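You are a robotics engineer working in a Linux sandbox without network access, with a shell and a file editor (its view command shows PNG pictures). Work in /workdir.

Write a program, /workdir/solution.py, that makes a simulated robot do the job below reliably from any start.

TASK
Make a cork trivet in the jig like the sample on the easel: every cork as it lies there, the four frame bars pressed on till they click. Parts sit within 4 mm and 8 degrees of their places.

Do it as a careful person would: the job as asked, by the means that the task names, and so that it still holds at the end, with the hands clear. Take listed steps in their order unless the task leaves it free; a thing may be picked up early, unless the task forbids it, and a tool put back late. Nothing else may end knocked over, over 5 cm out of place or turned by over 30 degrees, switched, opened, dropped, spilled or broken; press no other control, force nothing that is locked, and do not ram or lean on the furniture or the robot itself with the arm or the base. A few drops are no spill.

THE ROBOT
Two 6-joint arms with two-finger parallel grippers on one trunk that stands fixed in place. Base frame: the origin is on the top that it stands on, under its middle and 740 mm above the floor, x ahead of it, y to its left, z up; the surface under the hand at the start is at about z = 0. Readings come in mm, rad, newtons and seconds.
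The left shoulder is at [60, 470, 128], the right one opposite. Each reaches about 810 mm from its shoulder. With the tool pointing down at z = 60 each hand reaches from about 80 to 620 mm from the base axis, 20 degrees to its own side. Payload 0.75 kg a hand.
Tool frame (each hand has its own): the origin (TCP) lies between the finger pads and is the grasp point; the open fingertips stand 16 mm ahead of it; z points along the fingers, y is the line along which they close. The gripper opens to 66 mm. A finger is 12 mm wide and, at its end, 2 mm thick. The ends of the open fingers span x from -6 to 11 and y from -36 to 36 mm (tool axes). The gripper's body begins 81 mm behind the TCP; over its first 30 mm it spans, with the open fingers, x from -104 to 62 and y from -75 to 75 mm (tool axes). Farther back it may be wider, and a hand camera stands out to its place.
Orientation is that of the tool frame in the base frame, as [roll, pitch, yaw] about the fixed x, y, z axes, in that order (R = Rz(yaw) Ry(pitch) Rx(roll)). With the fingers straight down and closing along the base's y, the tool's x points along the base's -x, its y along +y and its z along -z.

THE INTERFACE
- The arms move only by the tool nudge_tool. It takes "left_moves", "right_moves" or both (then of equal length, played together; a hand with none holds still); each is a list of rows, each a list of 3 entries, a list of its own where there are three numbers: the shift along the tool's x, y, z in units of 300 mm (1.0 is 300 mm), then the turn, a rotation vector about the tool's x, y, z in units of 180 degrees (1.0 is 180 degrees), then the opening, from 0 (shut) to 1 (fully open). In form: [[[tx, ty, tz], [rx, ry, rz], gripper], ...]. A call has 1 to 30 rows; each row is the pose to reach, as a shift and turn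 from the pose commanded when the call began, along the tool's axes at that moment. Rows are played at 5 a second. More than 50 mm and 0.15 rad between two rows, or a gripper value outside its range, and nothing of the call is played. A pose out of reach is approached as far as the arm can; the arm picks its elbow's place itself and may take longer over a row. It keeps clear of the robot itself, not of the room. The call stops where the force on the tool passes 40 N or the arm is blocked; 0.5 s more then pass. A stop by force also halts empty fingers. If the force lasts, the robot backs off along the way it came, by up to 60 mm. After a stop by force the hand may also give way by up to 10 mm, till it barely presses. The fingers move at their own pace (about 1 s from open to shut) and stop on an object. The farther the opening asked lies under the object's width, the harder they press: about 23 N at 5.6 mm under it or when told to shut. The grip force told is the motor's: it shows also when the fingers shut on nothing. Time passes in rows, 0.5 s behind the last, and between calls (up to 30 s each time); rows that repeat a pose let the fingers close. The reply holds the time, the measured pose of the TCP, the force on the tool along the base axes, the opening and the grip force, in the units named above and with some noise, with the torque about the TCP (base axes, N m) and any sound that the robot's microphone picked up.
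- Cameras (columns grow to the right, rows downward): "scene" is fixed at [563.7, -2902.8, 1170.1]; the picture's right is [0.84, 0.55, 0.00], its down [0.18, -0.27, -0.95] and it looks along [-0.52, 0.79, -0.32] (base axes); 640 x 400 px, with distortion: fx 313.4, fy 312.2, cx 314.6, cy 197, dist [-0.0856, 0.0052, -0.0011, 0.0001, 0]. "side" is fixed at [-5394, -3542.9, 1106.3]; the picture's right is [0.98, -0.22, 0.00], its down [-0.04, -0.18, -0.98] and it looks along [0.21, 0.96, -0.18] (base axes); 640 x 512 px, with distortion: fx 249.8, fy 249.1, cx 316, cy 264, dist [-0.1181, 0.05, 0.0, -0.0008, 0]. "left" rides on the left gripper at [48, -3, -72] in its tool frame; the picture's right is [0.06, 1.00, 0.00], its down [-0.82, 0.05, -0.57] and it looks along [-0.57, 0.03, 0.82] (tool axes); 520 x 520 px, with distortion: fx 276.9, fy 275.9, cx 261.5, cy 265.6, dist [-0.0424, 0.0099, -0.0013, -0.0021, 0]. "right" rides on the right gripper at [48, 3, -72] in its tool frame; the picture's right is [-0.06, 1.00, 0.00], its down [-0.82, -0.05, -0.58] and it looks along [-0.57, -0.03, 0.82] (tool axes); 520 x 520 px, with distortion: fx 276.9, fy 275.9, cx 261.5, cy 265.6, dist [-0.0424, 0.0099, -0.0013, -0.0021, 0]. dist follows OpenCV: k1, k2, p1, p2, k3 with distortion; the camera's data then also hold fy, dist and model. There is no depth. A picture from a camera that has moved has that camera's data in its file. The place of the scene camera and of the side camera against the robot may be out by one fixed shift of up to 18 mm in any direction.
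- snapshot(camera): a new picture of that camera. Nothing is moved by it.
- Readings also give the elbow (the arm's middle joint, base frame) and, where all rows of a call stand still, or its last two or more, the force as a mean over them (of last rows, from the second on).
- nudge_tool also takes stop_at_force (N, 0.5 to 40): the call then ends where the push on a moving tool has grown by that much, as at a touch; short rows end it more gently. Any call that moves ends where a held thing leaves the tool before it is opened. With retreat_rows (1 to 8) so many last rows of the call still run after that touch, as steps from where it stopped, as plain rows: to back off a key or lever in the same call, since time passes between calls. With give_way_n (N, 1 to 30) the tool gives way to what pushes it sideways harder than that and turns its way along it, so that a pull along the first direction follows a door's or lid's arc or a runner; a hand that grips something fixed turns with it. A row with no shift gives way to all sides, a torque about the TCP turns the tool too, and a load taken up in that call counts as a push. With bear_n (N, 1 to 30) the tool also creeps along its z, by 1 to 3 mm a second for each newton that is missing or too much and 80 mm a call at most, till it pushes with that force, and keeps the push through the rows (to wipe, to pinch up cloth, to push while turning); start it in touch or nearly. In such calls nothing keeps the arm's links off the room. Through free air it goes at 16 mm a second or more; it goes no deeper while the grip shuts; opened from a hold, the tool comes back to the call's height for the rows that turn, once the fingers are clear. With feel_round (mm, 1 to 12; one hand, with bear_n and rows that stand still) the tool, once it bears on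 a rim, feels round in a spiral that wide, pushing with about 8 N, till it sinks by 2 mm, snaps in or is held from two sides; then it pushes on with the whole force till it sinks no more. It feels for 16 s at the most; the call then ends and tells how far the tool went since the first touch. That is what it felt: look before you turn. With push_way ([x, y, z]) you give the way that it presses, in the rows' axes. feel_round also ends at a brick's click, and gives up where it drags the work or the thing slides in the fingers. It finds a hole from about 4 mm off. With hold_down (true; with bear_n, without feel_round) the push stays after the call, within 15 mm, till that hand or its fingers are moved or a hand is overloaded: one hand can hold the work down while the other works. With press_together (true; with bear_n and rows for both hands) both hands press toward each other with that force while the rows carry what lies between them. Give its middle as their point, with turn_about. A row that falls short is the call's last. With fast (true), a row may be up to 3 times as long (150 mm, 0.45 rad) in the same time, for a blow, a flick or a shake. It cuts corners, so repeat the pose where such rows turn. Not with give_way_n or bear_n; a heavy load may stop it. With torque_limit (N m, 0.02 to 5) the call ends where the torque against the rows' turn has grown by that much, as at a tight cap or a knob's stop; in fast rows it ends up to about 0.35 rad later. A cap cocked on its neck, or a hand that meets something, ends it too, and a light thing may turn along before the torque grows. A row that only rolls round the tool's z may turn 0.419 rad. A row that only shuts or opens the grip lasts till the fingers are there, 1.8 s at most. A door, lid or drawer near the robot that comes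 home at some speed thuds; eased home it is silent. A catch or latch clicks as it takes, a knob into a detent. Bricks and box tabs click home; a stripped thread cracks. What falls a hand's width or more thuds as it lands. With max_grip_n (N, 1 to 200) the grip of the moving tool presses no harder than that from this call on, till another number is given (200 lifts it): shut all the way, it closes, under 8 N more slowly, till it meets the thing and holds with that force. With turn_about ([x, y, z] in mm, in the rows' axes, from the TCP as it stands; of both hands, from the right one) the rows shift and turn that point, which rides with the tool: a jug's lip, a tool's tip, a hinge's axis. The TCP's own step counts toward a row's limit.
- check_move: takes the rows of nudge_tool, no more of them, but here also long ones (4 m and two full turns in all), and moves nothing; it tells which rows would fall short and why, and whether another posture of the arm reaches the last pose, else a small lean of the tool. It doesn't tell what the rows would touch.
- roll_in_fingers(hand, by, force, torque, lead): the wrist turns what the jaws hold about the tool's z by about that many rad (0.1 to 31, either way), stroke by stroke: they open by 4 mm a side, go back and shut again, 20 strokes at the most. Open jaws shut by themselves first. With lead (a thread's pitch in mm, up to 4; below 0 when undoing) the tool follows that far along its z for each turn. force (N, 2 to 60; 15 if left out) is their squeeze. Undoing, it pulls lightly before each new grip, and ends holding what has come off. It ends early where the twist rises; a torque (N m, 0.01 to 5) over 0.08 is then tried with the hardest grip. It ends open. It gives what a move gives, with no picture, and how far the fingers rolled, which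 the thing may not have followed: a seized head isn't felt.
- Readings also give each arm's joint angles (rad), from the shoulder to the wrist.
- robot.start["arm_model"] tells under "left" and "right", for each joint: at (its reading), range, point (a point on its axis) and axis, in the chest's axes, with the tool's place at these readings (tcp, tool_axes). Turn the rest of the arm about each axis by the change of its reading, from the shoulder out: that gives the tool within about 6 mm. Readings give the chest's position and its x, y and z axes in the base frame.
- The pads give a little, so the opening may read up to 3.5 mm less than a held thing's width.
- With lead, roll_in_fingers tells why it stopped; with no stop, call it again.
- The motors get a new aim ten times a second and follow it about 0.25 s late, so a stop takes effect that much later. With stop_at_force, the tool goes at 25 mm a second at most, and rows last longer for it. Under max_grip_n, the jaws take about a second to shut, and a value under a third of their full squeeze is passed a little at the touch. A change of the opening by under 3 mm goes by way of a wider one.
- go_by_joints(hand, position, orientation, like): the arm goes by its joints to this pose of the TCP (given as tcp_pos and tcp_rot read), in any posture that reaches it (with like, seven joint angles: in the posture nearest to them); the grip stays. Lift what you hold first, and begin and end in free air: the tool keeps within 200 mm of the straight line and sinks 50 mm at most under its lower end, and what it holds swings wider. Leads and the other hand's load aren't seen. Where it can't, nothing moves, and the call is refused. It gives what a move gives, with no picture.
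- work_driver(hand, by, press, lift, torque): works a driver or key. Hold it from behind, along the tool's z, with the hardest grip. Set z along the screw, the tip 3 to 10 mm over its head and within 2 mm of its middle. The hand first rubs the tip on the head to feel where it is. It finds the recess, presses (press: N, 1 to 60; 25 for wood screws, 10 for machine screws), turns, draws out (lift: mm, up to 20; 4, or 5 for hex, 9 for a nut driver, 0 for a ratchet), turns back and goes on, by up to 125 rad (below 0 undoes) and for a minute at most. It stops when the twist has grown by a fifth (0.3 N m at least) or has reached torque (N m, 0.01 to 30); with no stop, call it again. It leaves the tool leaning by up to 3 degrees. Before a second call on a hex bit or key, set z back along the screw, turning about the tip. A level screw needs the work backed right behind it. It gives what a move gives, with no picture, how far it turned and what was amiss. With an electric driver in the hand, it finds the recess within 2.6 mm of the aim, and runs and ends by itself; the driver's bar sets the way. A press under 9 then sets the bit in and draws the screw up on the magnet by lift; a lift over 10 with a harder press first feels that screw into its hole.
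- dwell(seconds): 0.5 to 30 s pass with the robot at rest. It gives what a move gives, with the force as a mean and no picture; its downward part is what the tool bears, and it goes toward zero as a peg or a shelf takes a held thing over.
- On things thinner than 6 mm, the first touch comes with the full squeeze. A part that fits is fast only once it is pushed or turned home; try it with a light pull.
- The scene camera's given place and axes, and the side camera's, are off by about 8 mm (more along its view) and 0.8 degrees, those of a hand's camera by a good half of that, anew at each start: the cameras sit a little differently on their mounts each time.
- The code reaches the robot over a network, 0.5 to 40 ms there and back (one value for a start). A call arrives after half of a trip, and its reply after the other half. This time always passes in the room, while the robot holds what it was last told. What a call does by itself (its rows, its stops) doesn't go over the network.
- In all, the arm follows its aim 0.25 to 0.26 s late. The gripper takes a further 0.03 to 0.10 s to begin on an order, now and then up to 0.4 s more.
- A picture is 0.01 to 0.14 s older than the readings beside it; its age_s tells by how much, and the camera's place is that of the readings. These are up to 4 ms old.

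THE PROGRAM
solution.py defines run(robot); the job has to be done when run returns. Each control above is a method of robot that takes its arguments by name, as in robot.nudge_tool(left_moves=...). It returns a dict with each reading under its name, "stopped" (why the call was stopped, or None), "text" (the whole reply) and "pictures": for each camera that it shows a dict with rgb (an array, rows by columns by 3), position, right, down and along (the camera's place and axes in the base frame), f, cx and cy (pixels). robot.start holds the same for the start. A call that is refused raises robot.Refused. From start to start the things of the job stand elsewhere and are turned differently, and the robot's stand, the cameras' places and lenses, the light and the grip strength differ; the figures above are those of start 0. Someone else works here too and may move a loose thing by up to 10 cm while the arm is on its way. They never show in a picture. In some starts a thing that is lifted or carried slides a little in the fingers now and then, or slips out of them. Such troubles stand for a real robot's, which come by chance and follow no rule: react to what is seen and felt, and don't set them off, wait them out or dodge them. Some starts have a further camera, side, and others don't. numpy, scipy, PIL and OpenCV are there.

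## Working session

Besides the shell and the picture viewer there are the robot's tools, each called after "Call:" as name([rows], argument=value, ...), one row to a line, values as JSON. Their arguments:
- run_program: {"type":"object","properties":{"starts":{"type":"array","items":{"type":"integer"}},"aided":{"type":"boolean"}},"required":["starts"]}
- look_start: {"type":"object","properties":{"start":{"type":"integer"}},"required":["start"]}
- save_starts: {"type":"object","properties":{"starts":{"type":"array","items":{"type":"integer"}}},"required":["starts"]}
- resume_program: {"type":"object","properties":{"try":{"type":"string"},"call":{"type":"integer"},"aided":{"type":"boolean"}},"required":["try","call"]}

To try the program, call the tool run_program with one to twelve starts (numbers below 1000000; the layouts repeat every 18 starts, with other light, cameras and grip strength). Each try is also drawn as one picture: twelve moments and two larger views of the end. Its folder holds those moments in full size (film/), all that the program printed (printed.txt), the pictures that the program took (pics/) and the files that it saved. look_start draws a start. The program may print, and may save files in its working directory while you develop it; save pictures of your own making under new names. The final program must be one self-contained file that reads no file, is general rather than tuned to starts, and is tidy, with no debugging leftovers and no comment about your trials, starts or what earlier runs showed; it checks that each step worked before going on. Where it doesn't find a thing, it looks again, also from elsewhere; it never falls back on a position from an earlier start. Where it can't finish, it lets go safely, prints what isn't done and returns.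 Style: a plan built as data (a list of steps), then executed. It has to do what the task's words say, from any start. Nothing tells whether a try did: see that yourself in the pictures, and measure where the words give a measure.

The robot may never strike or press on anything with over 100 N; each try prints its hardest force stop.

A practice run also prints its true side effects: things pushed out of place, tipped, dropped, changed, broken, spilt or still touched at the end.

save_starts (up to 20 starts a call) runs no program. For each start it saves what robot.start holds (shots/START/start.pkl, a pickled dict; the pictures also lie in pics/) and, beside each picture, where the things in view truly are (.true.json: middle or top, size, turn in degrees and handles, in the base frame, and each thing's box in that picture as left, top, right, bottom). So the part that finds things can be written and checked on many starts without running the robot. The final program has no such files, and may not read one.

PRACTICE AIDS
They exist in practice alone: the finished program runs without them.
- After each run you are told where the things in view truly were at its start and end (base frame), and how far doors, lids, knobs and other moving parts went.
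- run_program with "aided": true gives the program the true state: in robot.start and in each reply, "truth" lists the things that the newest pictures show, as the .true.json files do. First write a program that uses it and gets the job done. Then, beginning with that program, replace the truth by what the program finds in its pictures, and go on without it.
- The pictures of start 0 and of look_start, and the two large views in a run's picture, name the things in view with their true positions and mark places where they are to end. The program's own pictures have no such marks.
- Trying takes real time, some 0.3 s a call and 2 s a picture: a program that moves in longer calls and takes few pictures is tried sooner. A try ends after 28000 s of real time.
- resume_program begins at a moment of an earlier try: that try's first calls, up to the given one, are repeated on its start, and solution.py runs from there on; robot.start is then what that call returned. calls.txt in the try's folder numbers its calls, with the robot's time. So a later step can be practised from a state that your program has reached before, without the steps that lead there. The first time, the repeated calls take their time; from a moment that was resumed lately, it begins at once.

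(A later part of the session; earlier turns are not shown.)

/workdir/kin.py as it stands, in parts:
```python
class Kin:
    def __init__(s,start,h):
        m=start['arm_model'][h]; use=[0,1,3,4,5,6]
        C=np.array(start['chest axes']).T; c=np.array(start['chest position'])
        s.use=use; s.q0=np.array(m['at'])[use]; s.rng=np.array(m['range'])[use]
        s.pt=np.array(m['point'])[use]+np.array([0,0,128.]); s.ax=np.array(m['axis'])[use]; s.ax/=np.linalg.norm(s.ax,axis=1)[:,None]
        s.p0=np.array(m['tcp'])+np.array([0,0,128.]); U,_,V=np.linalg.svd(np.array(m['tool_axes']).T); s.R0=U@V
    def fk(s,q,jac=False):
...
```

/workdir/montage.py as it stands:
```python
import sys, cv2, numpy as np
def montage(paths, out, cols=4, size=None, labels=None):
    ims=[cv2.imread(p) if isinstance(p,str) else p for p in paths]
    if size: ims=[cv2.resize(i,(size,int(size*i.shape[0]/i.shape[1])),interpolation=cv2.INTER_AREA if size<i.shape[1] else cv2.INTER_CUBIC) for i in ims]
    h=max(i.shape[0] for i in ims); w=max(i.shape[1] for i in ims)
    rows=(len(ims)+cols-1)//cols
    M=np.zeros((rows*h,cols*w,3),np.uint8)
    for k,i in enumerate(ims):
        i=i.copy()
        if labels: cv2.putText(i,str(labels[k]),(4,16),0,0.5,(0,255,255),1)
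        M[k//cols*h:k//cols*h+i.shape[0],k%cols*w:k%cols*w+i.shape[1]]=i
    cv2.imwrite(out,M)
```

Call:
run_program(starts=[8])

```text
start 8: the program ran to its end; ended at 59 s after 53 calls; force stops 0; side effects: none; picture: runs/004_start8/film.png
truly, at the start (base frame, mm): red cork middle [294.0, -273.0, 18.0], turned 10.0 degrees; red cork middle [283.0, -210.0, 18.0], turned 10.0 degrees; red cork middle [239.0, -283.0, 18.0], turned 10.0 degrees; red cork middle [228.0, -220.0, 18.0], turned 10.0 degrees; long frame bar middle [377.0, 302.0, 8.0], turned -76.0 degrees; long frame bar middle [500.0, 236.0, 8.0], turned 153.0 degrees; short frame bar middle [517.0, -281.0, 8.0], turned 46.0 degrees; short frame bar middle [397.0, -306.0, 8.0], turned 50.0 degrees; sample trivet middle [518.0, -108.0, 98.0], turned -88.0 degrees; trivet board middle [270.0, 0.0, 12.0], turned -90.0 degrees; cork rest middle [196.0, 246.0, 5.0], turned -92.0 degrees; cork rest middle [262.0, -247.0, 5.0], turned -80.0 degrees
truly, at the end (base frame, mm): pale cork middle [221.0, 149.0, 18.0], turned -2.0 degrees; red cork middle [283.0, -210.0, 18.0], turned 10.0 degrees; long frame bar middle [377.0, 302.0, 8.0], turned -76.0 degrees; long frame bar middle [500.0, 236.0, 8.0], turned 153.0 degrees; short frame bar middle [517.0, -281.0, 8.0], turned 46.0 degrees; short frame bar middle [397.0, -306.0, 8.0], turned 50.0 degrees; trivet board middle [270.0, 0.0, 12.0], turned -90.0 degrees; sample trivet middle [518.0, -108.0, 98.0], turned -88.0 degrees; cork rest middle [196.0, 246.0, 5.0], turned -92.0 degrees; cork rest middle [262.0, -247.0, 5.0], turned -80.0 degrees
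60.   0. 104.] e [ 0.7 -1.6 -2.7] dq mrad [-0.4  2.5  4.8 -5.3 -0.2 -1.3] F [-6.4, -15.3, -5.6] 
z2       t=37.9 [260.   0. 106.] e [ 0.6 -1.6 -3.2] dq mrad [-0.7  4.7  2.7 -4.2  2.3  0.3] F [-7.0, -15.9, -5.6] 
z2       t=38.6 [260.   0. 108.] e [ 0.5 -1.5 -4.2] dq mrad [-0.4  5.4  4.9 -4.2 -0.5  0.6] F [-5.9, -14.8, -6.6] 
dwell    t=39.7 [260.   0. 108.] e [ 0.7 -1.4 -3.3] dq mrad [-0.7  5.6  1.5 -4.2  2.6  0.3] F [-5.7, -15.3, -6.6] 
dwell    t=41.2 [260.   0. 108.] e [ 0.8 -1.1 -2.8] dq mrad [-0.2  4.5  1.8 -5.3  0.9 -1.1] F [-5.5, -12.3, -5.4] 
dwell    t=44.7 [260.   0. 108.] e [ 1.  -0.6 -2.2] dq mrad [-0.5  4.8 -0.9 -4.5  1.3 -1.5] F [-3.2, -9.7, -3.9] 
x-2      t=45.4 [258.   0. 108.] e [ 1.8 -0.3 -2.2] dq mrad [-1.7  7.2 -4.9 -4.5  3.  -2.7] F [2.0, 4.0, 0.7] 
x-2      t=46.2 [256.   0. 108.] e [ 2.4  0.4 -2.3] dq mrad [ -2.3  10.7 -10.7  -4.4   5.3  -3.3] F [7.5, 13.6, 4.4] 
x-2      t=46.9 [254.   0. 108.] e [ 2.1 -0.6 -5.3] dq mrad [-2.2 14.1 -6.2 -5.3  4.7 -3.1] F [8.0, 17.3, 3.2] 
x-2      t=47.6 [252.   0. 108.] e [ 1.8 -0.3 -5.8] dq mrad [-1.9 17.1 -9.7 -4.1  7.8 -2.9] F [7.8, 18.0, 3.8] 
x-2      t=48.3 [250.   0. 108.] e [ 1.1 -0.3 -7.7] dq mrad [-0.1 20.1 -8.4 -5.6  7.2 -0.9] F [8.3, 19.7, 3.1] 
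x-2      t=49.0 [248.   0. 108.] e [ 2.  -0.5 -8.2] dq mrad [ -2.1  22.  -10.   -5.    8.2  -3. ] F [9.0, 18.7, 2.1] 
x2       t=49.8 [250.   0. 108.] e [-1.1 -0.2 -8.1] dq mrad [ 3.8 18.5 -4.3 -4.9  6.   2.9] F [0.6, 4.0, -2.8] 
x2       t=50.5 [252.   0. 108.] e [-1.8 -0.4 -7.9] dq mrad [ 4.9 16.6 -1.7 -4.9  5.3  6. ] F [-3.8, -8.0, -6.7] 
x2       t=51.2 [254.   0. 108.] e [-1.2 -1.2 -6.8] dq mrad [ 3.5 12.8  1.1 -5.6  5.   4.7] F [-5.1, -11.0, -7.2] 
x2       t=51.9 [256.   0. 108.] e [-1.7 -1.1 -6.2] dq mrad [ 4.2 10.5  2.9 -4.9  3.6  5.2] F [-5.1, -11.4, -6.6] 
x2       t=52.6 [258.   0. 108.] e [-1.7 -0.9 -4.5] dq mrad [ 4.4  6.6  3.8 -5.3  2.1  4.8] F [-5.2, -13.2, -6.2] 
x2       t=53.4 [260.   0. 108.] e [-1.6 -0.9 -3.1] dq mrad [ 3.8  3.7  4.1 -4.1  2.   3.8] F [-7.2, -14.4, -6.1] 
x2       t=54.1 [262.   0. 108.] e [-1.8 -0.8 -2.2] dq mrad [ 4.7  1.1  5.5 -5.2  0.5  4.8] F [-7.4, -15.5, -5.0] 
x2       t=54.8 [264.   0. 108.] e [-1.9 -0.4 -0.4] dq mrad [ 4.7 -2.6  5.9 -4.2 -1.1  5.9] F [-8.8, -17.8, -6.3] 
dwell    t=55.8 [264.   0. 108.] e [-1.6 -0.2  0.1] dq mrad [ 4.3 -1.7  2.5 -4.2  1.2  5.5] F [-7.7, -16.4, -4.8] 
dwell    t=59.3 [264.   0. 108.] e [-1.3  0.   0.4] dq mrad [ 4.4 -2.7  3.3 -5.3 -1.1  6.6] F [-5.4, -12.6, -3.8]
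```

```bash
cd /workdir; cat $(ls -d runs/* | tail -1)/printed.txt
```

```text
start    t=0.0 [347.5 -66.3 208.3] e [0. 0. 0.] dq mrad [0. 0. 0. 0. 0. 0.] F [0.2, -0.7, -0.1] 
dwell    t=1.1 [347.5 -66.3 208.3] e [0.1 0.1 0. ] dq mrad [-0.   0.7 -1.2 -0.   0.5 -0. ] F [2.2, 3.0, 2.4] 
dwell    t=2.1 [347.5 -66.3 208.3] e [0.1 0.1 0. ] dq mrad [-0.   0.7 -1.2 -0.   0.5 -0. ] F [1.9, 2.7, 3.2] 
dwell    t=3.6 [347.5 -66.3 208.3] e [ 0.1  0.2 -0.1] dq mrad [ 0.1  1.  -1.4  0.   0.4  0.1] F [1.7, 1.8, 2.2] 
dwell    t=7.1 [347.5 -66.3 208.3] e [ 0.1  0.2 -0.2] dq mrad [ 0.1  1.  -0.9  0.  -0.   0.1] F [2.0, 2.1, 1.0] 
go       t=8.4 [260.   0. 100.] e [ 3.6 -2.3 10.5] dq mrad [ -7.7 -20.2  -0.6  -1.4   6.5 -11.2] F [1.2, 4.3, 5.7] 
dwell    t=9.5 [260.   0. 100.] e [ 3.2 -1.5  9. ] dq mrad [ -5.6 -17.8   0.2  -3.3   2.4  -6.8] F [2.2, 2.8, 6.2] 
dwell    t=10.5 [260.   0. 100.] e [ 3.1 -1.6  8.6] dq mrad [ -5.2 -16.6  -0.4  -4.1   3.7  -6.3] F [1.5, 1.8, 5.1] 
dwell    t=11.5 [260.   0. 100.] e [ 2.9 -1.6  8.3] dq mrad [ -4.9 -16.7   0.8  -4.1   2.6  -5.9] F [0.4, 0.2, 5.1] 
dwell    t=13.0 [260.   0. 100.] e [ 2.8 -1.7  7.8] dq mrad [ -4.5 -15.5   0.4  -4.9   3.6  -5.4] F [0.9, 0.4, 4.6] 
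dwell    t=16.6 [260.   0. 100.] e [ 2.6 -2.   7. ] dq mrad [ -4.7 -14.4   1.2  -3.8   4.4  -5.8] F [-0.2, -1.7, 3.5] 
dwell    t=22.1 [260.   0. 100.] e [ 2.4 -2.   5.7] dq mrad [ -4.2 -13.2   3.6  -4.3   1.8  -5.2] F [-1.2, -2.5, 2.0] 
zero     t=22.8 [260.   0. 100.] e [ 2.4 -2.   5.6] dq mrad [ -4.2 -13.2   3.8  -4.3   1.5  -5.2] F [-0.4, -3.2, 1.9] 
zero     t=23.5 [260.   0. 100.] e [ 2.4 -2.   5.5] dq mrad [ -4.2 -13.1   4.   -4.3   1.2  -5.2] F [-1.1, -2.8, 2.0] 
zero     t=24.2 [260.   0. 100.] e [ 2.4 -2.   5.4] dq mrad [ -4.2 -13.1   4.3  -4.3   0.9  -5.2] F [-1.0, -2.3, 2.0] 
z-2      t=25.0 [260.   0.  98.] e [ 2.2 -1.8  7.1] dq mrad [ -3.7 -13.7  -0.3  -4.3   6.1  -4.7] F [-3.6, -8.9, 2.3] 
z-2      t=25.7 [260.   0.  96.] e [ 2.5 -0.6  8.9] dq mrad [ -3.4 -14.3  -5.3  -4.1   6.4  -4.4] F [2.2, 4.3, 6.9] 
z-2      t=26.4 [260.   0.  94.] e [ 2.4 -0.9  8.9] dq mrad [ -3.4 -15.7  -2.9  -4.1   5.4  -4.4] F [2.3, 5.0, 6.6] 
z-2      t=27.1 [260.   0.  92.] e [ 2.3 -0.6  8.6] dq mrad [ -3.1 -11.3  -9.6  -3.9  12.1  -4.1] F [-0.1, -1.6, 4.3] 
z-2      t=27.8 [260.   0.  90.] e [ 2.2 -0.9  8.1] dq mrad [ -2.7 -14.4  -2.6  -4.9   5.5  -3.5] F [2.7, 4.8, 5.8] 
z-2      t=28.6 [260.   0.  88.] e [ 2.4 -0.5  8.5] dq mrad [ -3.2 -11.   -9.8  -3.9  11.9  -4.1] F [-0.2, -2.2, 3.4] 
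z-2      t=29.3 [260.   0.  86.] e [2.3 0.4 9.7] dq mrad [ -2.2 -12.3 -11.5  -4.2  10.5  -0.9] F [1.4, 4.2, 7.2] 
z-2      t=30.0 [260.   0.  84.] e [2.3 0.5 9.5] dq mrad [ -2.2 -12.  -11.3  -4.2  10.1  -3. ] F [1.6, 1.7, 4.6] 
z2       t=30.7 [260.   0.  86.] e [2.2 0.4 7.3] dq mrad [ -2.1 -10.9  -5.9  -4.2   3.5  -2.9] F [1.5, 2.4, 5.5] 
z2       t=31.4 [260.   0.  88.] e [ 1.2 -0.2  5.2] dq mrad [ -1.  -10.2   0.   -3.5   0.4  -0.8] F [-6.7, -14.2, -2.4] 
z2       t=32.2 [260.   0.  90.] e [ 1.1 -0.3  3.1] dq mrad [-0.4 -7.   1.7 -4.7 -1.6 -0.2] F [-2.4, -8.0, -0.9] 
z2       t=32.9 [260.   0.  92.] e [ 0.6 -1.1  1.2] dq mrad [-0.2 -5.8  6.  -4.4 -2.7  1.2] F [-7.9, -18.4, -4.0] 
z2       t=33.6 [260.   0.  94.] e [ 1.2 -0.7  2.8] dq mrad [-1.  -4.5 -1.6 -4.4  3.7  0.3] F [-7.2, -19.4, -3.8] 
z2       t=34.3 [260.   0.  96.] e [ 1.  -1.2  1.1] dq mrad [-0.7 -2.2  0.  -5.2  3.9 -1.5] F [-7.9, -18.4, -4.7] 
z2       t=35.0 [260.   0.  98.] e [ 0.9 -1.2 -0.9] dq mrad [-0.6 -1.   4.8 -5.2 -2.1 -1.3] F [-5.2, -13.8, -4.4] 
z2       t=35.8 [260.   0. 100.] e [ 0.5 -1.8 -2.3] dq mrad [-0.5 -0.1  8.  -4.5 -2.6 -1.4] F [-7.1, -16.1, -4.6] 
z2       t=36.5 [260.   0. 102.] e [ 0.7 -1.3 -2.6] dq mrad [-0.5  2.1  5.1 -4.5 -2.  -1.4] F [-6.5, -14.7, -6.7] 
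z2       t=37.2 [260.   0. 104.] e [ 0.7 -1.6 -2.7] dq mrad [-0.4  2.5  4.8 -5.3 -0.2 -1.3] F [-6.4, -15.3, -5.6] 
z2       t=37.9 [260.   0. 106.] e [ 0.6 -1.6 -3.2] dq mrad [-0.7  4.7  2.7 -4.2  2.3  0.3] F [-7.0, -15.9, -5.6] 
z2       t=38.6 [260.   0. 108.] e [ 0.5 -1.5 -4.2] dq mrad [-0.4  5.4  4.9 -4.2 -0.5  0.6] F [-5.9, -14.8, -6.6] 
dwell    t=39.7 [260.   0. 108.] e [ 0.7 -1.4 -3.3] dq mrad [-0.7  5.6  1.5 -4.2  2.6  0.3] F [-5.7, -15.3, -6.6] 
dwell    t=41.2 [260.   0. 108.] e [ 0.8 -1.1 -2.8] dq mrad [-0.2  4.5  1.8 -5.3  0.9 -1.1] F [-5.5, -12.3, -5.4] 
dwell    t=44.7 [260.   0. 108.] e [ 1.  -0.6 -2.2] dq mrad [-0.5  4.8 -0.9 -4.5  1.3 -1.5] F [-3.2, -9.7, -3.9] 
x-2      t=45.4 [258.   0. 108.] e [ 1.8 -0.3 -2.2] dq mrad [-1.7  7.2 -4.9 -4.5  3.  -2.7] F [2.0, 4.0, 0.7] 
x-2      t=46.2 [256.   0. 108.] e [ 2.4  0.4 -2.3] dq mrad [ -2.3  10.7 -10.7  -4.4   5.3  -3.3] F [7.5, 13.6, 4.4] 
x-2      t=46.9 [254.   0. 108.] e [ 2.1 -0.6 -5.3] dq mrad [-2.2 14.1 -6.2 -5.3  4.7 -3.1] F [8.0, 17.3, 3.2] 
x-2      t=47.6 [252.   0. 108.] e [ 1.8 -0.3 -5.8] dq mrad [-1.9 17.1 -9.7 -4.1  7.8 -2.9] F [7.8, 18.0, 3.8] 
x-2      t=48.3 [250.   0. 108.] e [ 1.1 -0.3 -7.7] dq mrad [-0.1 20.1 -8.4 -5.6  7.2 -0.9] F [8.3, 19.7, 3.1] 
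x-2      t=49.0 [248.   0. 108.] e [ 2.  -0.5 -8.2] dq mrad [ -2.1  22.  -10.   -5.    8.2  -3. ] F [9.0, 18.7, 2.1] 
x2       t=49.8 [250.   0. 108.] e [-1.1 -0.2 -8.1] dq mrad [ 3.8 18.5 -4.3 -4.9  6.   2.9] F [0.6, 4.0, -2.8] 
x2       t=50.5 [252.   0. 108.] e [-1.8 -0.4 -7.9] dq mrad [ 4.9 16.6 -1.7 -4.9  5.3  6. ] F [-3.8, -8.0, -6.7] 
x2       t=51.2 [254.   0. 108.] e [-1.2 -1.2 -6.8] dq mrad [ 3.5 12.8  1.1 -5.6  5.   4.7] F [-5.1, -11.0, -7.2] 
x2       t=51.9 [256.   0. 108.] e [-1.7 -1.1 -6.2] dq mrad [ 4.2 10.5  2.9 -4.9  3.6  5.2] F [-5.1, -11.4, -6.6] 
x2       t=52.6 [258.   0. 108.] e [-1.7 -0.9 -4.5] dq mrad [ 4.4  6.6  3.8 -5.3  2.1  4.8] F [-5.2, -13.2, -6.2] 
x2       t=53.4 [260.   0. 108.] e [-1.6 -0.9 -3.1] dq mrad [ 3.8  3.7  4.1 -4.1  2.   3.8] F [-7.2, -14.4, -6.1] 
x2       t=54.1 [262.   0. 108.] e [-1.8 -0.8 -2.2] dq mrad [ 4.7  1.1  5.5 -5.2  0.5  4.8] F [-7.4, -15.5, -5.0] 
x2       t=54.8 [264.   0. 108.] e [-1.9 -0.4 -0.4] dq mrad [ 4.7 -2.6  5.9 -4.2 -1.1  5.9] F [-8.8, -17.8, -6.3] 
dwell    t=55.8 [264.   0. 108.] e [-1.6 -0.2  0.1] dq mrad [ 4.3 -1.7  2.5 -4.2  1.2  5.5] F [-7.7, -16.4, -4.8] 
dwell    t=59.3 [264.   0. 108.] e [-1.3  0.   0.4] dq mrad [ 4.4 -2.7  3.3 -5.3 -1.1  6.6] F [-5.4, -12.6, -3.8] 
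```

```bash
cd /workdir; cat > vis0.py <<'E'
import numpy as np, cv2, pickle
from scipy.spatial.transform import Rotation as Rot
from scipy.optimize import least_squares
from montage import montage
np.set_printoptions(precision=2, suppress=True, linewidth=200)
def Kof(pic): return np.array([[pic['f'],0,pic['cx']],[0,pic['fy'],pic['cy']],[0,0,1.]]),np.array(pic['dist'],float)
def camof(pic):
    R=np.array([pic['right'],pic['down'],pic['along']]).T; U,_,V=np.linalg.svd(R)
    return U@V,np.array(pic['position'],float)
def proj(pic,R,c,P):
    P=np.asarray(P,float); X=(P.reshape(-1,3)-c)@R
    x=X[:,0]/X[:,2]; y=X[:,1]/X[:,2]; k1,k2,p1,p2,k3=pic['dist']; r2=x*x+y*y
    g=1+k1*r2+k2*r2*r2+k3*r2**3
    xd=x*g+2*p1*x*y+p2*(r2+2*x*x); yd=y*g+p1*(r2+2*y*y)+2*p2*x*y
    return np.stack([xd*pic['f']+pic['cx'],yd*pic['fy']+pic['cy']],1).reshape(P.shape[:-1]+(2,))
def rays(pic,uv):
    K,D=Kof(pic); n=cv2.undistortPointsIter(np.asarray(uv,float).reshape(-1,1,2),K,D,None,None,(3,30,1e-9)).reshape(-1,2)
    return np.c_[n,np.ones(len(n))]
def onplane(pic,R,c,uv,z):
    d=rays(pic,uv)@R.T; return c+d*((z-c[2])/d[:,2])[:,None]
def ortho(pic,R,c,z,x0,x1,y0,y1,res):
    xs=np.arange(x0,x1,res); ys=np.arange(y0,y1,res)
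    X,Y=np.meshgrid(xs,ys,indexing='ij'); uv=proj(pic,R,c,np.stack([X,Y,np.full_like(X,z)],-1)).astype(np.float32)
    return cv2.remap(pic['rgb'],uv[...,0],uv[...,1],cv2.INTER_CUBIC)
def edge_fit(pic,R,c,segs,rad=(8,4,2,2),step=3):
    img=cv2.GaussianBlur(pic['rgb'].astype(np.float32),(0,0),0.6)
    P=[];T=[]
    for a,b in segs:
        a=np.array(a,float);b=np.array(b,float);n=max(2,int(np.linalg.norm(b-a)/step))
        for t in (np.arange(n)+.5)/n: P.append(a+(b-a)*t);T.append((b-a)/np.linalg.norm(b-a))
    P=np.array(P);T=np.array(T)
    for r in rad:
        u=proj(pic,R,c,P); t=proj(pic,R,c,P+T*.1)-u; t/=np.linalg.norm(t,axis=1)[:,None]; n=np.c_[-t[:,1],t[:,0]]
        s=np.arange(-r-.5,r+.51,.25); S=(u[:,None]+n[:,None]*s[None,:,None]).astype(np.float32)
        v=cv2.remap(img,S[...,0],S[...,1],cv2.INTER_LINEAR)
        v=v[...,0]
        g=np.abs(v[:,4:]-v[:,:-4]); k=g.argmax(1); off=s[2:-2][k]
        ok=(g.max(1)>12)&(u>3).all(1)&(u<516).all(1)&(v.max(1)>120)
        tgt=u+n*off[:,None]
        def f(x):
            return ((proj(pic,Rot.from_rotvec(x[:3]).as_matrix()@R,c+x[3:],P[ok])-tgt[ok])*n[ok]).sum(1)
        o=least_squares(f,np.zeros(6),loss='cauchy',f_scale=.5,x_scale=[.01]*3+[1]*3)
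        R=Rot.from_rotvec(o.x[:3]).as_matrix()@R;c=c+o.x[3:]
    return R,c,np.median(np.abs(o.fun)),ok.sum()
E
cat > a1.py <<'E'
from vis0 import *
L=pickle.load(open('runs/003_start6/log.pkl','rb'))
# corners: near-right(-,-), near-left(-,+), far-left(+,+), far-right(+,-)
C={0:[(153,135),(378,126),(349,298),(195,299)],1:[(165,234),(381,225),(372,411),(183,411)],2:[(116,156),(411,145),(364,340),(186,342)],3:[(63,66),(476,43),(390,331),(160,335)]}
zb=8
B=np.array([[-78,-78,zb],[-78,78,zb],[78,78,zb],[78,-78,zb]],float)
segs=[(B[i],B[(i+1)%4]) for i in range(4)]
out=[];res={}
for i,e in enumerate(L):
    pic=e['pic'];K,D=Kof(pic); R0,c0=camof(pic)
    if i in C:
        ok,rv,tv=cv2.solvePnP(B,np.array(C[i],float),K,D,flags=cv2.SOLVEPNP_IPPE)
        R=cv2.Rodrigues(rv)[0].T;c=(-R@tv).ravel()
    else:
        R=dR@R0; c=c0+dc
    R,c,m,n=edge_fit(pic,R,c,segs,rad=(8,4,2,2) if i in C else (25,16,8,4,2,2))
    dR=R@R0.T; dc=c-c0
    print(i,c,c0,c0-c,np.degrees(Rot.from_matrix(dR).as_rotvec()),m,n)
    res[i]=(R,c)
    o=ortho(pic,R,c,zb,-100,100,-100,100,.25)[...,::-1].copy()
    out.append(o)
pickle.dump(res,open('poses6.pkl','wb'))
def grid(o):
    for k in range(0,801,40):
        cv2.line(o,(k,0),(k,6),(0,0,255));cv2.line(o,(0,k),(6,k),(0,0,255))
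    return o
montage([grid(out[i]) for i in (1,3)],'v/a.png',2)
E
python3 a1.py
```

```text
0 [  20.87  -43.24 -250.09] [201.1  53.  217.3] [180.23  96.24 467.39] [-119.49 -117.95  -17.5 ] 0.2529876317208717 141
1 [ -15.99 -108.96 -172.32] [209.8  53.6 206.8] [225.79 162.56 379.12] [-126.44 -123.36   10.44] 0.3144173695183088 91
2 [ -73.47  -91.69 -126.05] [199.8  52.7 161.9] [273.27 144.39 287.95] [-113.86 -102.27   22.59] 0.2266081340513506 72
3 [ -65.5   -56.36 -109.65] [241.6  52.1 137.2] [307.1  108.46 246.85] [-105.38 -110.32   22.46] 0.2613176048902746 83
4 [ 37.76 -77.97   8.01] [265.7 -29.2 192.4] [227.94  48.77 184.39] [-109.58  -80.54   40.53] 0.10538183801195289 68
5 [61.16 58.33 23.81] [289.1 107.1 208.2] [227.94  48.77 184.39] [-109.58  -80.54   40.53] nan 0
numpy/_core/fromnumeric.py:3860: RuntimeWarning: Mean of empty slice.
  return _methods._mean(a, axis=axis, dtype=dtype,
numpy/_core/_methods.py:144: RuntimeWarning: invalid value encountered in scalar divide
  ret = ret.dtype.type(ret / rcount)
```

View /workdir/v/a.png

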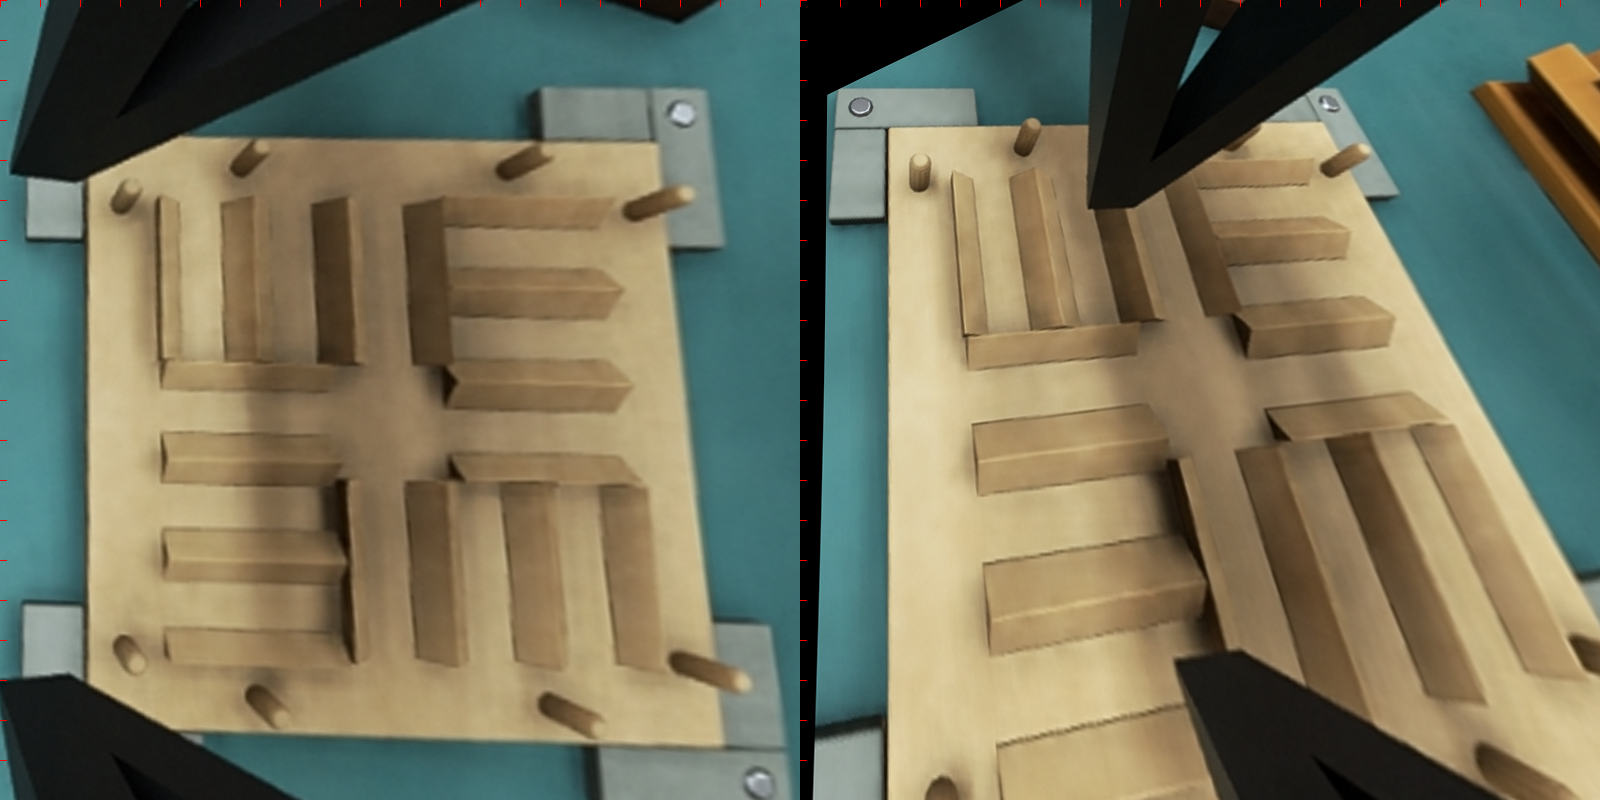

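```bash
cd /workdir; python3 - <<'E'
s=open('a1.py').read()
s=s.replace("""        ok,rv,tv=cv2.solvePnP(B,np.array(C[i],float),K,D,flags=cv2.SOLVEPNP_IPPE)
        R=cv2.Rodrigues(rv)[0].T;c=(-R@tv).ravel()
""","""        o=least_squares(lambda x:(proj(pic,Rot.from_rotvec(x[:3]).as_matrix()@R0,x[3:],B)-C[i]).ravel(),np.r_[0,0,0,c0-[270,50,0]])
        R=Rot.from_rotvec(o.x[:3]).as_matrix()@R0;c=o.x[3:]
""")
open('a1.py','w').write(s)
E
python3 a1.py
```

```text
0 [-114.72    3.06  215.94] [201.1  53.  217.3] [315.82  49.94   1.36] [-0.38 -1.36  0.7 ] 0.24093672057300877 205
1 [-107.      6.42  201.36] [209.8  53.6 206.8] [316.8   47.18   5.44] [-0.98 -1.39  0.3 ] 0.23742389352175924 184
2 [-115.71    2.55  160.11] [199.8  52.7 161.9] [315.51  50.15   1.79] [-0.59 -1.35  1.13] 0.2374973552173431 169
3 [-73.77   2.27 135.32] [241.6  52.1 137.2] [315.37  49.83   1.88] [-0.85 -1.42  1.09] 0.24587025495550113 161
4 [-52.45 -69.47 192.9 ] [265.7 -29.2 192.4] [318.15  40.27  -0.5 ] [-1.36 -2.37  1.07] 0.1746759736841717 175
5 [-38.98  57.45 207.69] [289.1 107.1 208.2] [328.08  49.65   0.51] [-0.05 -2.4   0.35] 0.23144328982633314 155
```

View /workdir/v/a.png

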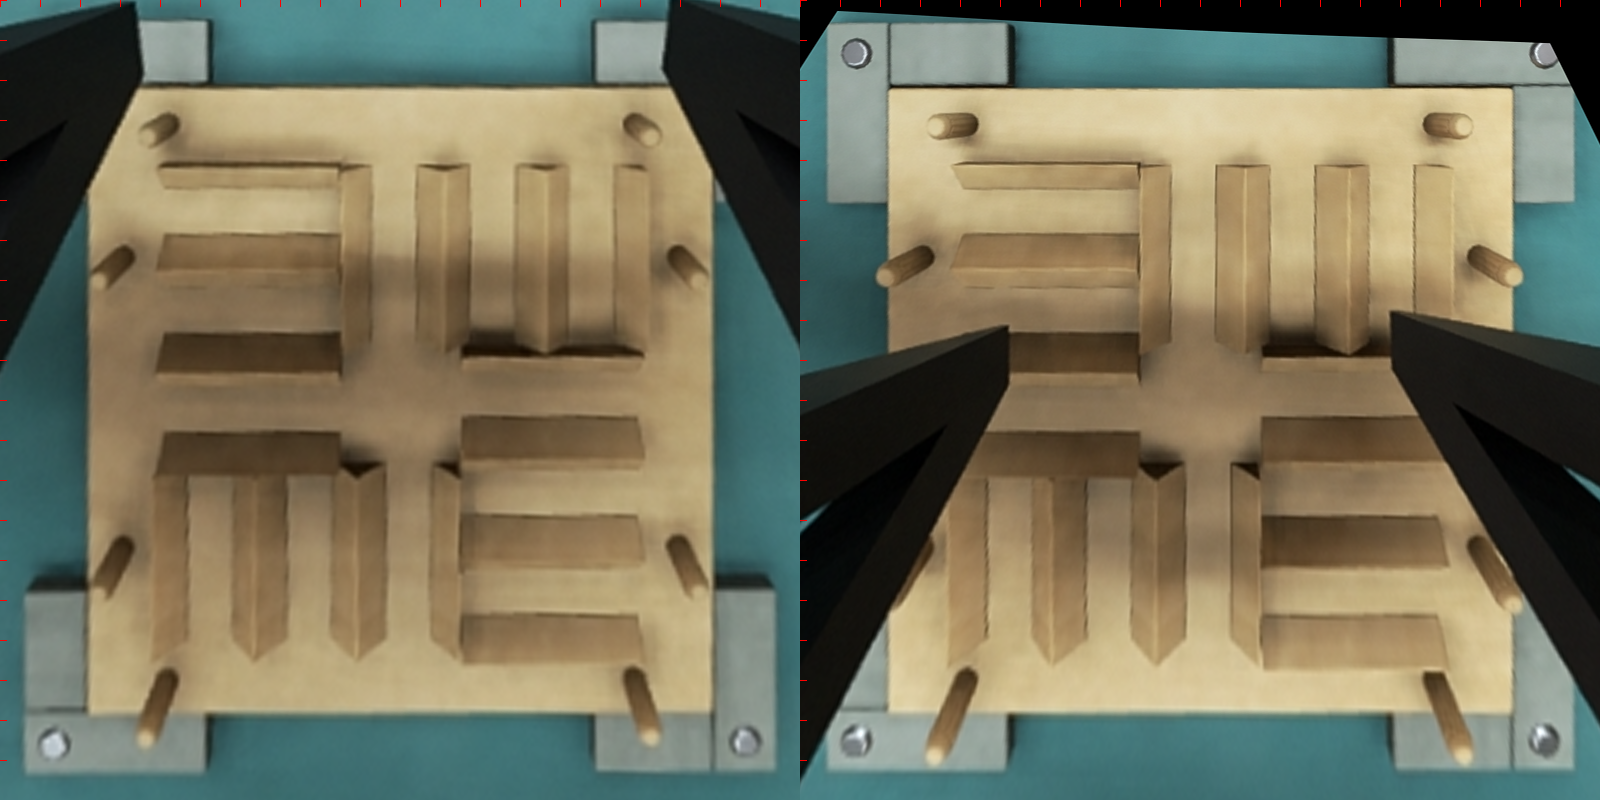

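View /workdir/runs/004_start8/film.png

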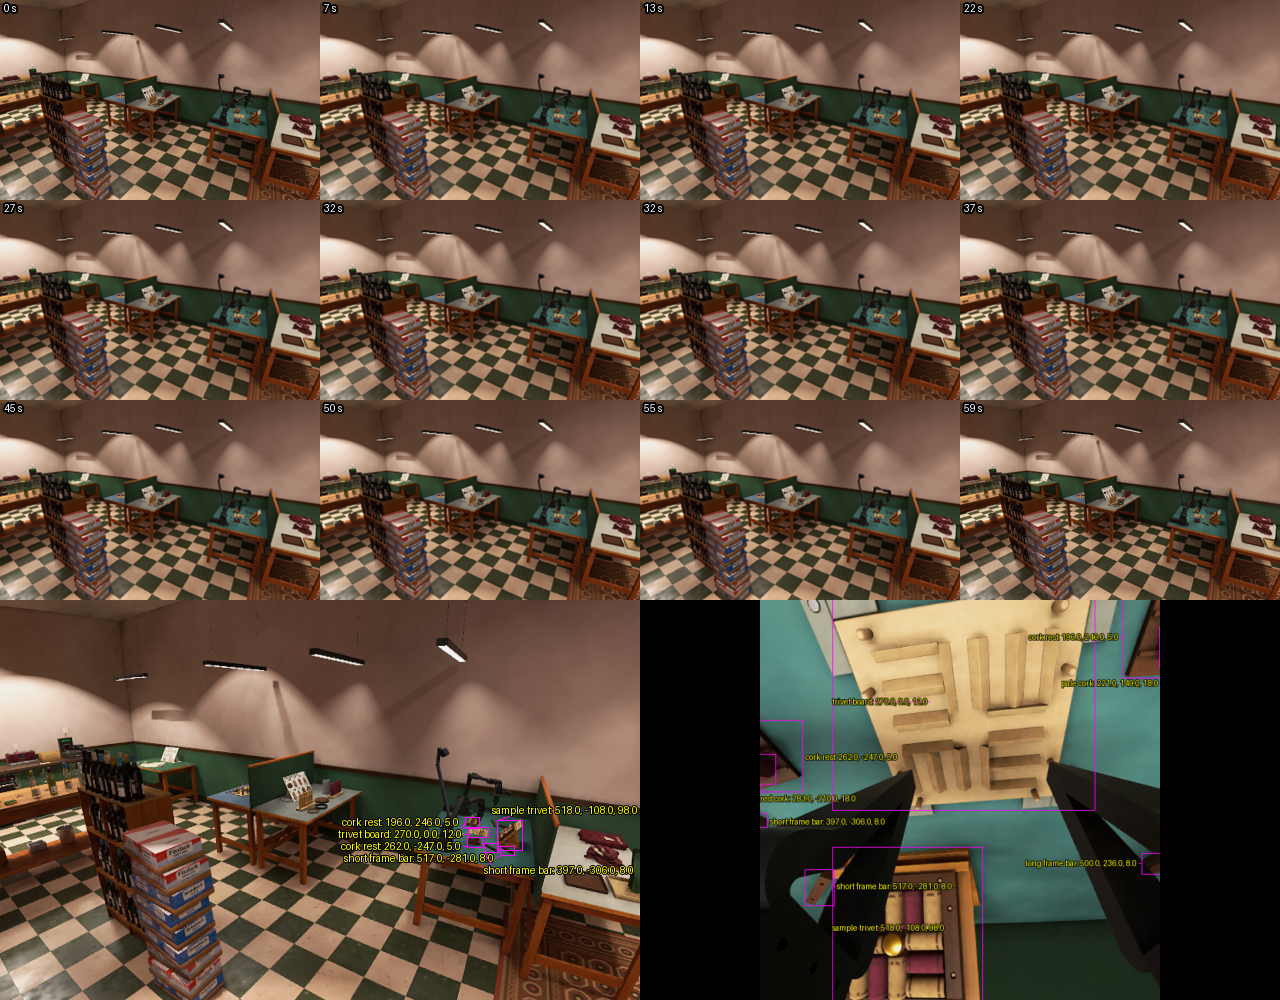

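```bash
cd /workdir; cat > a2.py <<'E'
from vis0 import *
exec(open('kin.py').read())
st=pickle.load(open('shots/8/start.pkl','rb')); K=Kin(st,'right')
L=pickle.load(open('runs/004_start8/L.pkl','rb'))
T=[];D=[]
for tag,t,pc,Rc,p,R,qr,qm,qc,F,M in L:
    _,_,J=K.fk(qm,True); tau=J[:3].T@np.array(F)/1000+J[3:].T@np.array(M)
    T.append(tau);D.append(qm-qc)
    if len(T)%3==0: print(tag,'tau',tau,'dq',np.round(1000*(qm-qc),1),'qr-qm',np.round(1000*(qr-qm),1))
T=np.array(T);D=np.array(D)
for j in range(6):
    A=np.c_[D[:,j],np.ones(len(D))]; x=np.linalg.lstsq(A,T[:,j],rcond=None)[0]; print(j,x,np.std(A@x-T[:,j]))
for s in range(0,18,3):
    st=pickle.load(open(f'shots/{s}/start.pkl','rb'))
    for h in ('left','right'):
        K=Kin(st,h); p,R=K.fk(np.array([0,0,1.57,0,0,0.])); print(s,h,p,np.degrees(Rot.from_matrix(R).as_rotvec()), K.fk(np.array([0,0,.197,0,0,0.]))[0])
E
python3 a2.py
```

```text
dwell tau [ 0.02 -0.98 -1.09  0.12 -0.31 -0.01] dq [-0.   0.7 -1.2 -0.   0.5 -0. ] qr-qm [-0.4 -0.6  1.3  0.1 -0.7 -2.3]
go tau [ 0.35 -2.58 -2.37  0.19 -0.5  -0.04] dq [ -7.7 -20.2  -0.6  -1.4   6.5 -11.2] qr-qm [ 0.2  1.5 -3.6  0.6  1.5 -1.4]
dwell tau [-0.11 -2.35 -1.35  0.06  0.18 -0.04] dq [ -4.9 -16.7   0.8  -4.1   2.6  -5.9] qr-qm [-1.6 -0.  -1.1  0.3  0.4 -0.6]
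dwell tau [ 0.11 -0.79  0.24  0.07  0.72 -0.05] dq [ -4.2 -13.2   3.6  -4.3   1.8  -5.2] qr-qm [-0.3 -0.5 -0.8  0.5 -0.7 -1.3]
zero tau [ 0.06 -0.86  0.12  0.09  0.6  -0.06] dq [ -4.2 -13.1   4.3  -4.3   0.9  -5.2] qr-qm [-0.3  1.3 -1.5  0.5  0.2 -1.3]
z-2 tau [-0.03 -3.11 -2.93  0.03 -0.72 -0.04] dq [ -3.4 -15.7  -2.9  -4.1   5.4  -4.4] qr-qm [-1.1  0.  -0.9  0.3  1.1  0.9]
z-2 tau [-0.31 -1.26 -0.08 -0.1   0.82 -0.04] dq [ -3.2 -11.   -9.8  -3.9  11.9  -4.1] qr-qm [ 0.7 -2.   2.1  0.1 -2.3  0.6]
z2 tau [-0.22 -2.77 -2.2  -0.05 -0.43 -0.  ] dq [ -2.1 -10.9  -5.9  -4.2   3.5  -2.9] qr-qm [-0.4  1.4 -1.9  0.4  1.9  1.4]
z2 tau [ 0.03  2.33  5.84  0.06  3.6  -0.02] dq [-0.2 -5.8  6.  -4.4 -2.7  1.2] qr-qm [-0.3  0.7 -1.1  0.6  2.9 -2.7]
z2 tau [-0.29  2.3   4.57 -0.09  2.55 -0.04] dq [-0.6 -1.   4.8 -5.2 -2.1 -1.3] qr-qm [ 0.1 -0.  -0.6  1.4 -0.1 -0.2]
z2 tau [-0.09  2.87  5.29  0.02  2.88  0.02] dq [-0.4  2.5  4.8 -5.3 -0.2 -1.3] qr-qm [-0.   0.1 -0.7  1.5  0.5 -0.3]
dwell tau [-0.41  3.34  5.48 -0.14  2.84  0.01] dq [-0.7  5.6  1.5 -4.2  2.6  0.3] qr-qm [ 0.2 -0.7  1.2  0.4 -2.2 -1.8]
x-2 tau [-0.12 -0.37 -1.2  -0.06 -0.81 -0.02] dq [-1.7  7.2 -4.9 -4.5  3.  -2.7] qr-qm [ 0.7  0.8 -2.8  0.7  1.7  0.6]
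x-2 tau [-0.16 -2.07 -5.54 -0.09 -3.54 -0.02] dq [-1.9 17.1 -9.7 -4.1  7.8 -2.9] qr-qm [ 0.9  0.1  0.3  0.3 -0.5  0.9]
x2 tau [ 0.45  1.27 -0.19  0.2  -0.84  0.02] dq [ 3.8 18.5 -4.3 -4.9  6.   2.9] qr-qm [-0.4 -0.3 -1.2  1.1  0.4  0.4]
x2 tau [0.14 3.27 4.58 0.12 2.06 0.04] dq [ 4.2 10.5  2.9 -4.9  3.6  5.2] qr-qm [ 0.1 -1.4  1.1  1.1 -2.7 -0. ]
x2 tau [0.31 2.57 5.24 0.2  3.06 0.06] dq [ 4.7  1.1  5.5 -5.2  0.5  4.8] qr-qm [-0.6 -1.4  0.7  1.5 -0.3  0.3]
dwell tau [-0.07  1.94  4.12  0.01  2.47  0.05] dq [ 4.4 -2.7  3.3 -5.3 -1.1  6.6] qr-qm [ 0.3  1.2 -1.6  1.5 -0.1 -1. ]
0 [39.92 -0.05] 0.25889081217947163
1 [97.2   0.43] 2.0130947767576135
2 [534.18   1.44] 2.4427345967138323
3 [3.98 0.02] 0.12619892963086465
4 [-290.5     1.72] 1.6918634687490002
5 [7.43 0.  ] 0.018318785321400854
0 left [619.23 470.07 428.52] [-0.04 89.91 -0.03] [217.23 470.03 918.06]
0 right [ 619.24 -470.    428.42] [ 0.03 89.92  0.03] [ 217.38 -470.01  918.12]
3 left [619.24 469.99 428.47] [-0.03 89.92 -0.03] [217.3  469.98 918.  ]
3 right [ 619.32 -469.93  428.62] [ 0.03 89.9   0.04] [ 217.23 -469.95  918.13]
6 left [619.23 470.07 428.52] [-0.04 89.91 -0.04] [217.27 470.06 918.13]
6 right [ 619.27 -469.93  428.52] [ 0.03 89.9   0.04] [ 217.3  -469.96  918.11]
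9 left [619.33 470.01 428.34] [-0.04 89.92 -0.03] [217.45 470.03 918.04]
9 right [ 619.18 -469.93  428.61] [ 0.04 89.91  0.05] [ 217.19 -469.94  918.07]
12 left [619.26 469.96 428.46] [-0.03 89.91 -0.04] [217.39 470.   918.06]
12 right [ 619.21 -469.99  428.53] [ 0.04 89.91  0.04] [ 217.26 -469.98  918.09]
15 left [619.28 469.93 428.44] [-0.04 89.91 -0.04] [217.35 469.97 918.15]
15 right [ 619.21 -470.01  428.51] [ 0.04 89.92  0.03] [ 217.32 -470.    918.09]
```

```bash
cd /workdir; cat > devlib.py <<'E'
import numpy as np, cv2, time, pickle
from scipy.spatial.transform import Rotation as Rot
np.set_printoptions(precision=2, suppress=True, linewidth=200)
def rot(v): return cv2.Rodrigues(np.asarray(v,float))[0]
def Rz(a): return rot([0,0,a])
def Ry(a): return rot([0,a,0])
def rotvec(R): return Rot.from_matrix(R).as_rotvec()
DOWN=np.diag([-1.,1,-1])
def ori(yaw_deg,tilt_deg=0,roll_deg=0):
    return Rz(np.radians(yaw_deg))@DOWN@Ry(np.radians(tilt_deg))@rot([np.radians(roll_deg),0,0])
UP,FORE,HAND,BEND=305.9,300.,199.3,0.1974
class Kin:
    def __init__(s,h): s.S=np.array([60,470. if h=='left' else -470.,128.])
    def fk(s,q,frames=False):
        R1=Rz(q[0]); R2=R1@Ry(q[1]); E=s.S+R2@[60,0,300.]; R3=R2@Ry(q[2]); W=E+R3[:,2]*FORE
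        R4=R3@Rz(q[3]); R5=R4@Ry(q[4]); R6=R5@Rz(q[5]); p=W+R6[:,2]*HAND
        if frames: return p,R6,np.array([s.S,s.S,E,W,W,W]),np.array([R1[:,2],R2[:,1],R3[:,1],R4[:,2],R5[:,1],R6[:,2]])
        return p,R6
    def ik(s,p,R):
        w=p-HAND*R[:,2]-s.S; d=np.linalg.norm(w); q0=np.arctan2(w[1],w[0])
        b=np.arccos(np.clip((d*d-UP*UP-FORE*FORE)/(2*UP*FORE),-1,1))
        q1=np.arctan2(np.hypot(w[0],w[1]),w[2])-np.arctan2(FORE*np.sin(b),UP+FORE*np.cos(b))-BEND; q2=b+BEND
        M=(Rz(q0)@Ry(q1+q2)).T@R
        return np.array([q0,q1,q2,np.arctan2(M[1,2],M[0,2]),np.arccos(np.clip(M[2,2],-1,1)),np.arctan2(M[2,1],-M[2,0])])
class Dev:
    def __init__(s,robot):
        s.r=robot; s.last=robot.start; s.grip={'left':1.,'right':1.}; s.log=[]
        s.K={h:Kin(h) for h in s.grip}; s.cmd={h:s.pose(h) for h in s.grip}; s.trace=[]
    def pose(s,h):
        return np.array(s.last[h+'_tcp_pos']),Rot.from_euler('xyz',s.last[h+'_tcp_rot']).as_matrix()
    def q(s,h): return s.K[h].ik(*s.pose(h))
    def play(s,h,poses,grip=None,**kw):
        if grip is not None: s.grip[h]=grip
        for i in range(0,len(poses),30):
            p0,R0=s.cmd[h]; part=poses[i:i+30]
            rows=[[list(R0.T@(p-p0)/300),list(rotvec(R0.T@R)/np.pi),s.grip[h]] for p,R in part]
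            s.last=s.r.nudge_tool(**{h+'_moves':rows},**kw); s.cmd[h]=part[-1]
            s.trace.append((h,s.last['clock'],[s.K[h].ik(*x) for x in part],s.q(h),s.last[h+'_ft_force']))
            if s.last['stopped']: print('STOP',s.last['stopped']); s.cmd[h]=s.pose(h); break
        return s.last
    def line(s,h,p1,R1,step=40,frm=None):
        p0,R0=frm or s.cmd[h]; p1=np.array(p1,float); K=s.K[h]
        w=rotvec(R0.T@R1); d5=K.ik(p1,R1)[5]-K.ik(p0,R0)[5]
        if abs(w[2]-d5)>np.pi: w=w*(1-2*np.pi/np.linalg.norm(w))
        n=max(1,int(np.ceil(max(np.linalg.norm(p1-p0)/step,np.linalg.norm(w)/0.13))))
        return [(p0+(p1-p0)*k/n,R0@rot(w*k/n)) for k in range(1,n+1)]
    def to(s,h,p1,R1,step=40,hold=0,**kw):
        P=s.line(h,p1,R1,step); return s.play(h,P+[P[-1]]*hold,**kw)
    def snap(s,h,tag=''):
        r=s.r.snapshot(camera=h)
        s.log.append(dict(tag=tag,hand=h,pic=dict(r['pictures'][h]),read={k:v for k,v in s.last.items() if k not in('pictures',)},qc=s.K[h].ik(*s.cmd[h]),q=s.q(h),truth=r.get('truth')))
        return r
    def save(s,name='log.pkl'):
        pickle.dump(s.log,open(name,'wb')); pickle.dump(s.trace,open('trace.pkl','wb'))
E
cat > e3.py <<'E'
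def run(robot):
    d=Dev(robot); rng=np.random.default_rng(1)
    B=[t for t in robot.start['truth'] if t['name']=='trivet board'][0]['centre']; B=np.array([B[0],B[1],0.])
    print(B,[ (t['name'],t['centre']) for t in robot.start['truth'] if t['name']=='sample trivet'])
    for h in d.grip: print(h,d.q(h),robot.start[h+'_joint angles'])
    park={'left':[200,330,250],'right':[200,-330,250]}
    for h in d.grip: d.to(h,park[h],ori(0))
    for h in d.grip:
        K=d.K[h]; n=0
        for yaw in ([0,90,-90] if h=='left' else [0,-90,90]):
            for i in range(9):
                while True:
                    R=ori(yaw+rng.uniform(-15,15),rng.uniform(-10,20),rng.uniform(-10,10))
                    z=rng.uniform(70,170); look=R@[-.57,0,.82]; cam=R@[48,0,-72]
                    tgt=B+[rng.uniform(-25,25),rng.uniform(-25,25),0]
                    look=R@[-.35,0,.93]
                    c=tgt+look*(z+cam[2])/look[2]; p=c-cam
                    q=K.ik(p,R)
                    if q[2]>0.6 and q[4]<2.1 and abs(q[5])<2.9 and p[0]<B[0]+20: break
                if i==0: d.to(h,[B[0]-60,B[1]+np.sign(K.S[1])*80,160],d.cmd[h][1]); d.to(h,d.cmd[h][0],R)
                d.to(h,p,R,hold=2); d.snap(h,'cal')
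        for k in range(2):
            for ax,s in [(0,1),(0,-1),(1,1),(1,-1),(2,1),(2,-1)]:
                if k: continue
                e=np.zeros(3);e[ax]=20*s
                d.to(h,p+e,R); d.to(h,p,R,hold=2); d.snap(h,'rep')
        d.to(h,park[h],ori(0))
        for g in (1,.75,.5,.3,0):
            d.to(h,park[h],ori(0),grip=g,hold=4); d.snap(h,f'grip')
        d.to(h,park[h],ori(0),grip=1,hold=4)
    d.save()
E
cat devlib.py e3.py > solution.py
```

```text
(no output)
```

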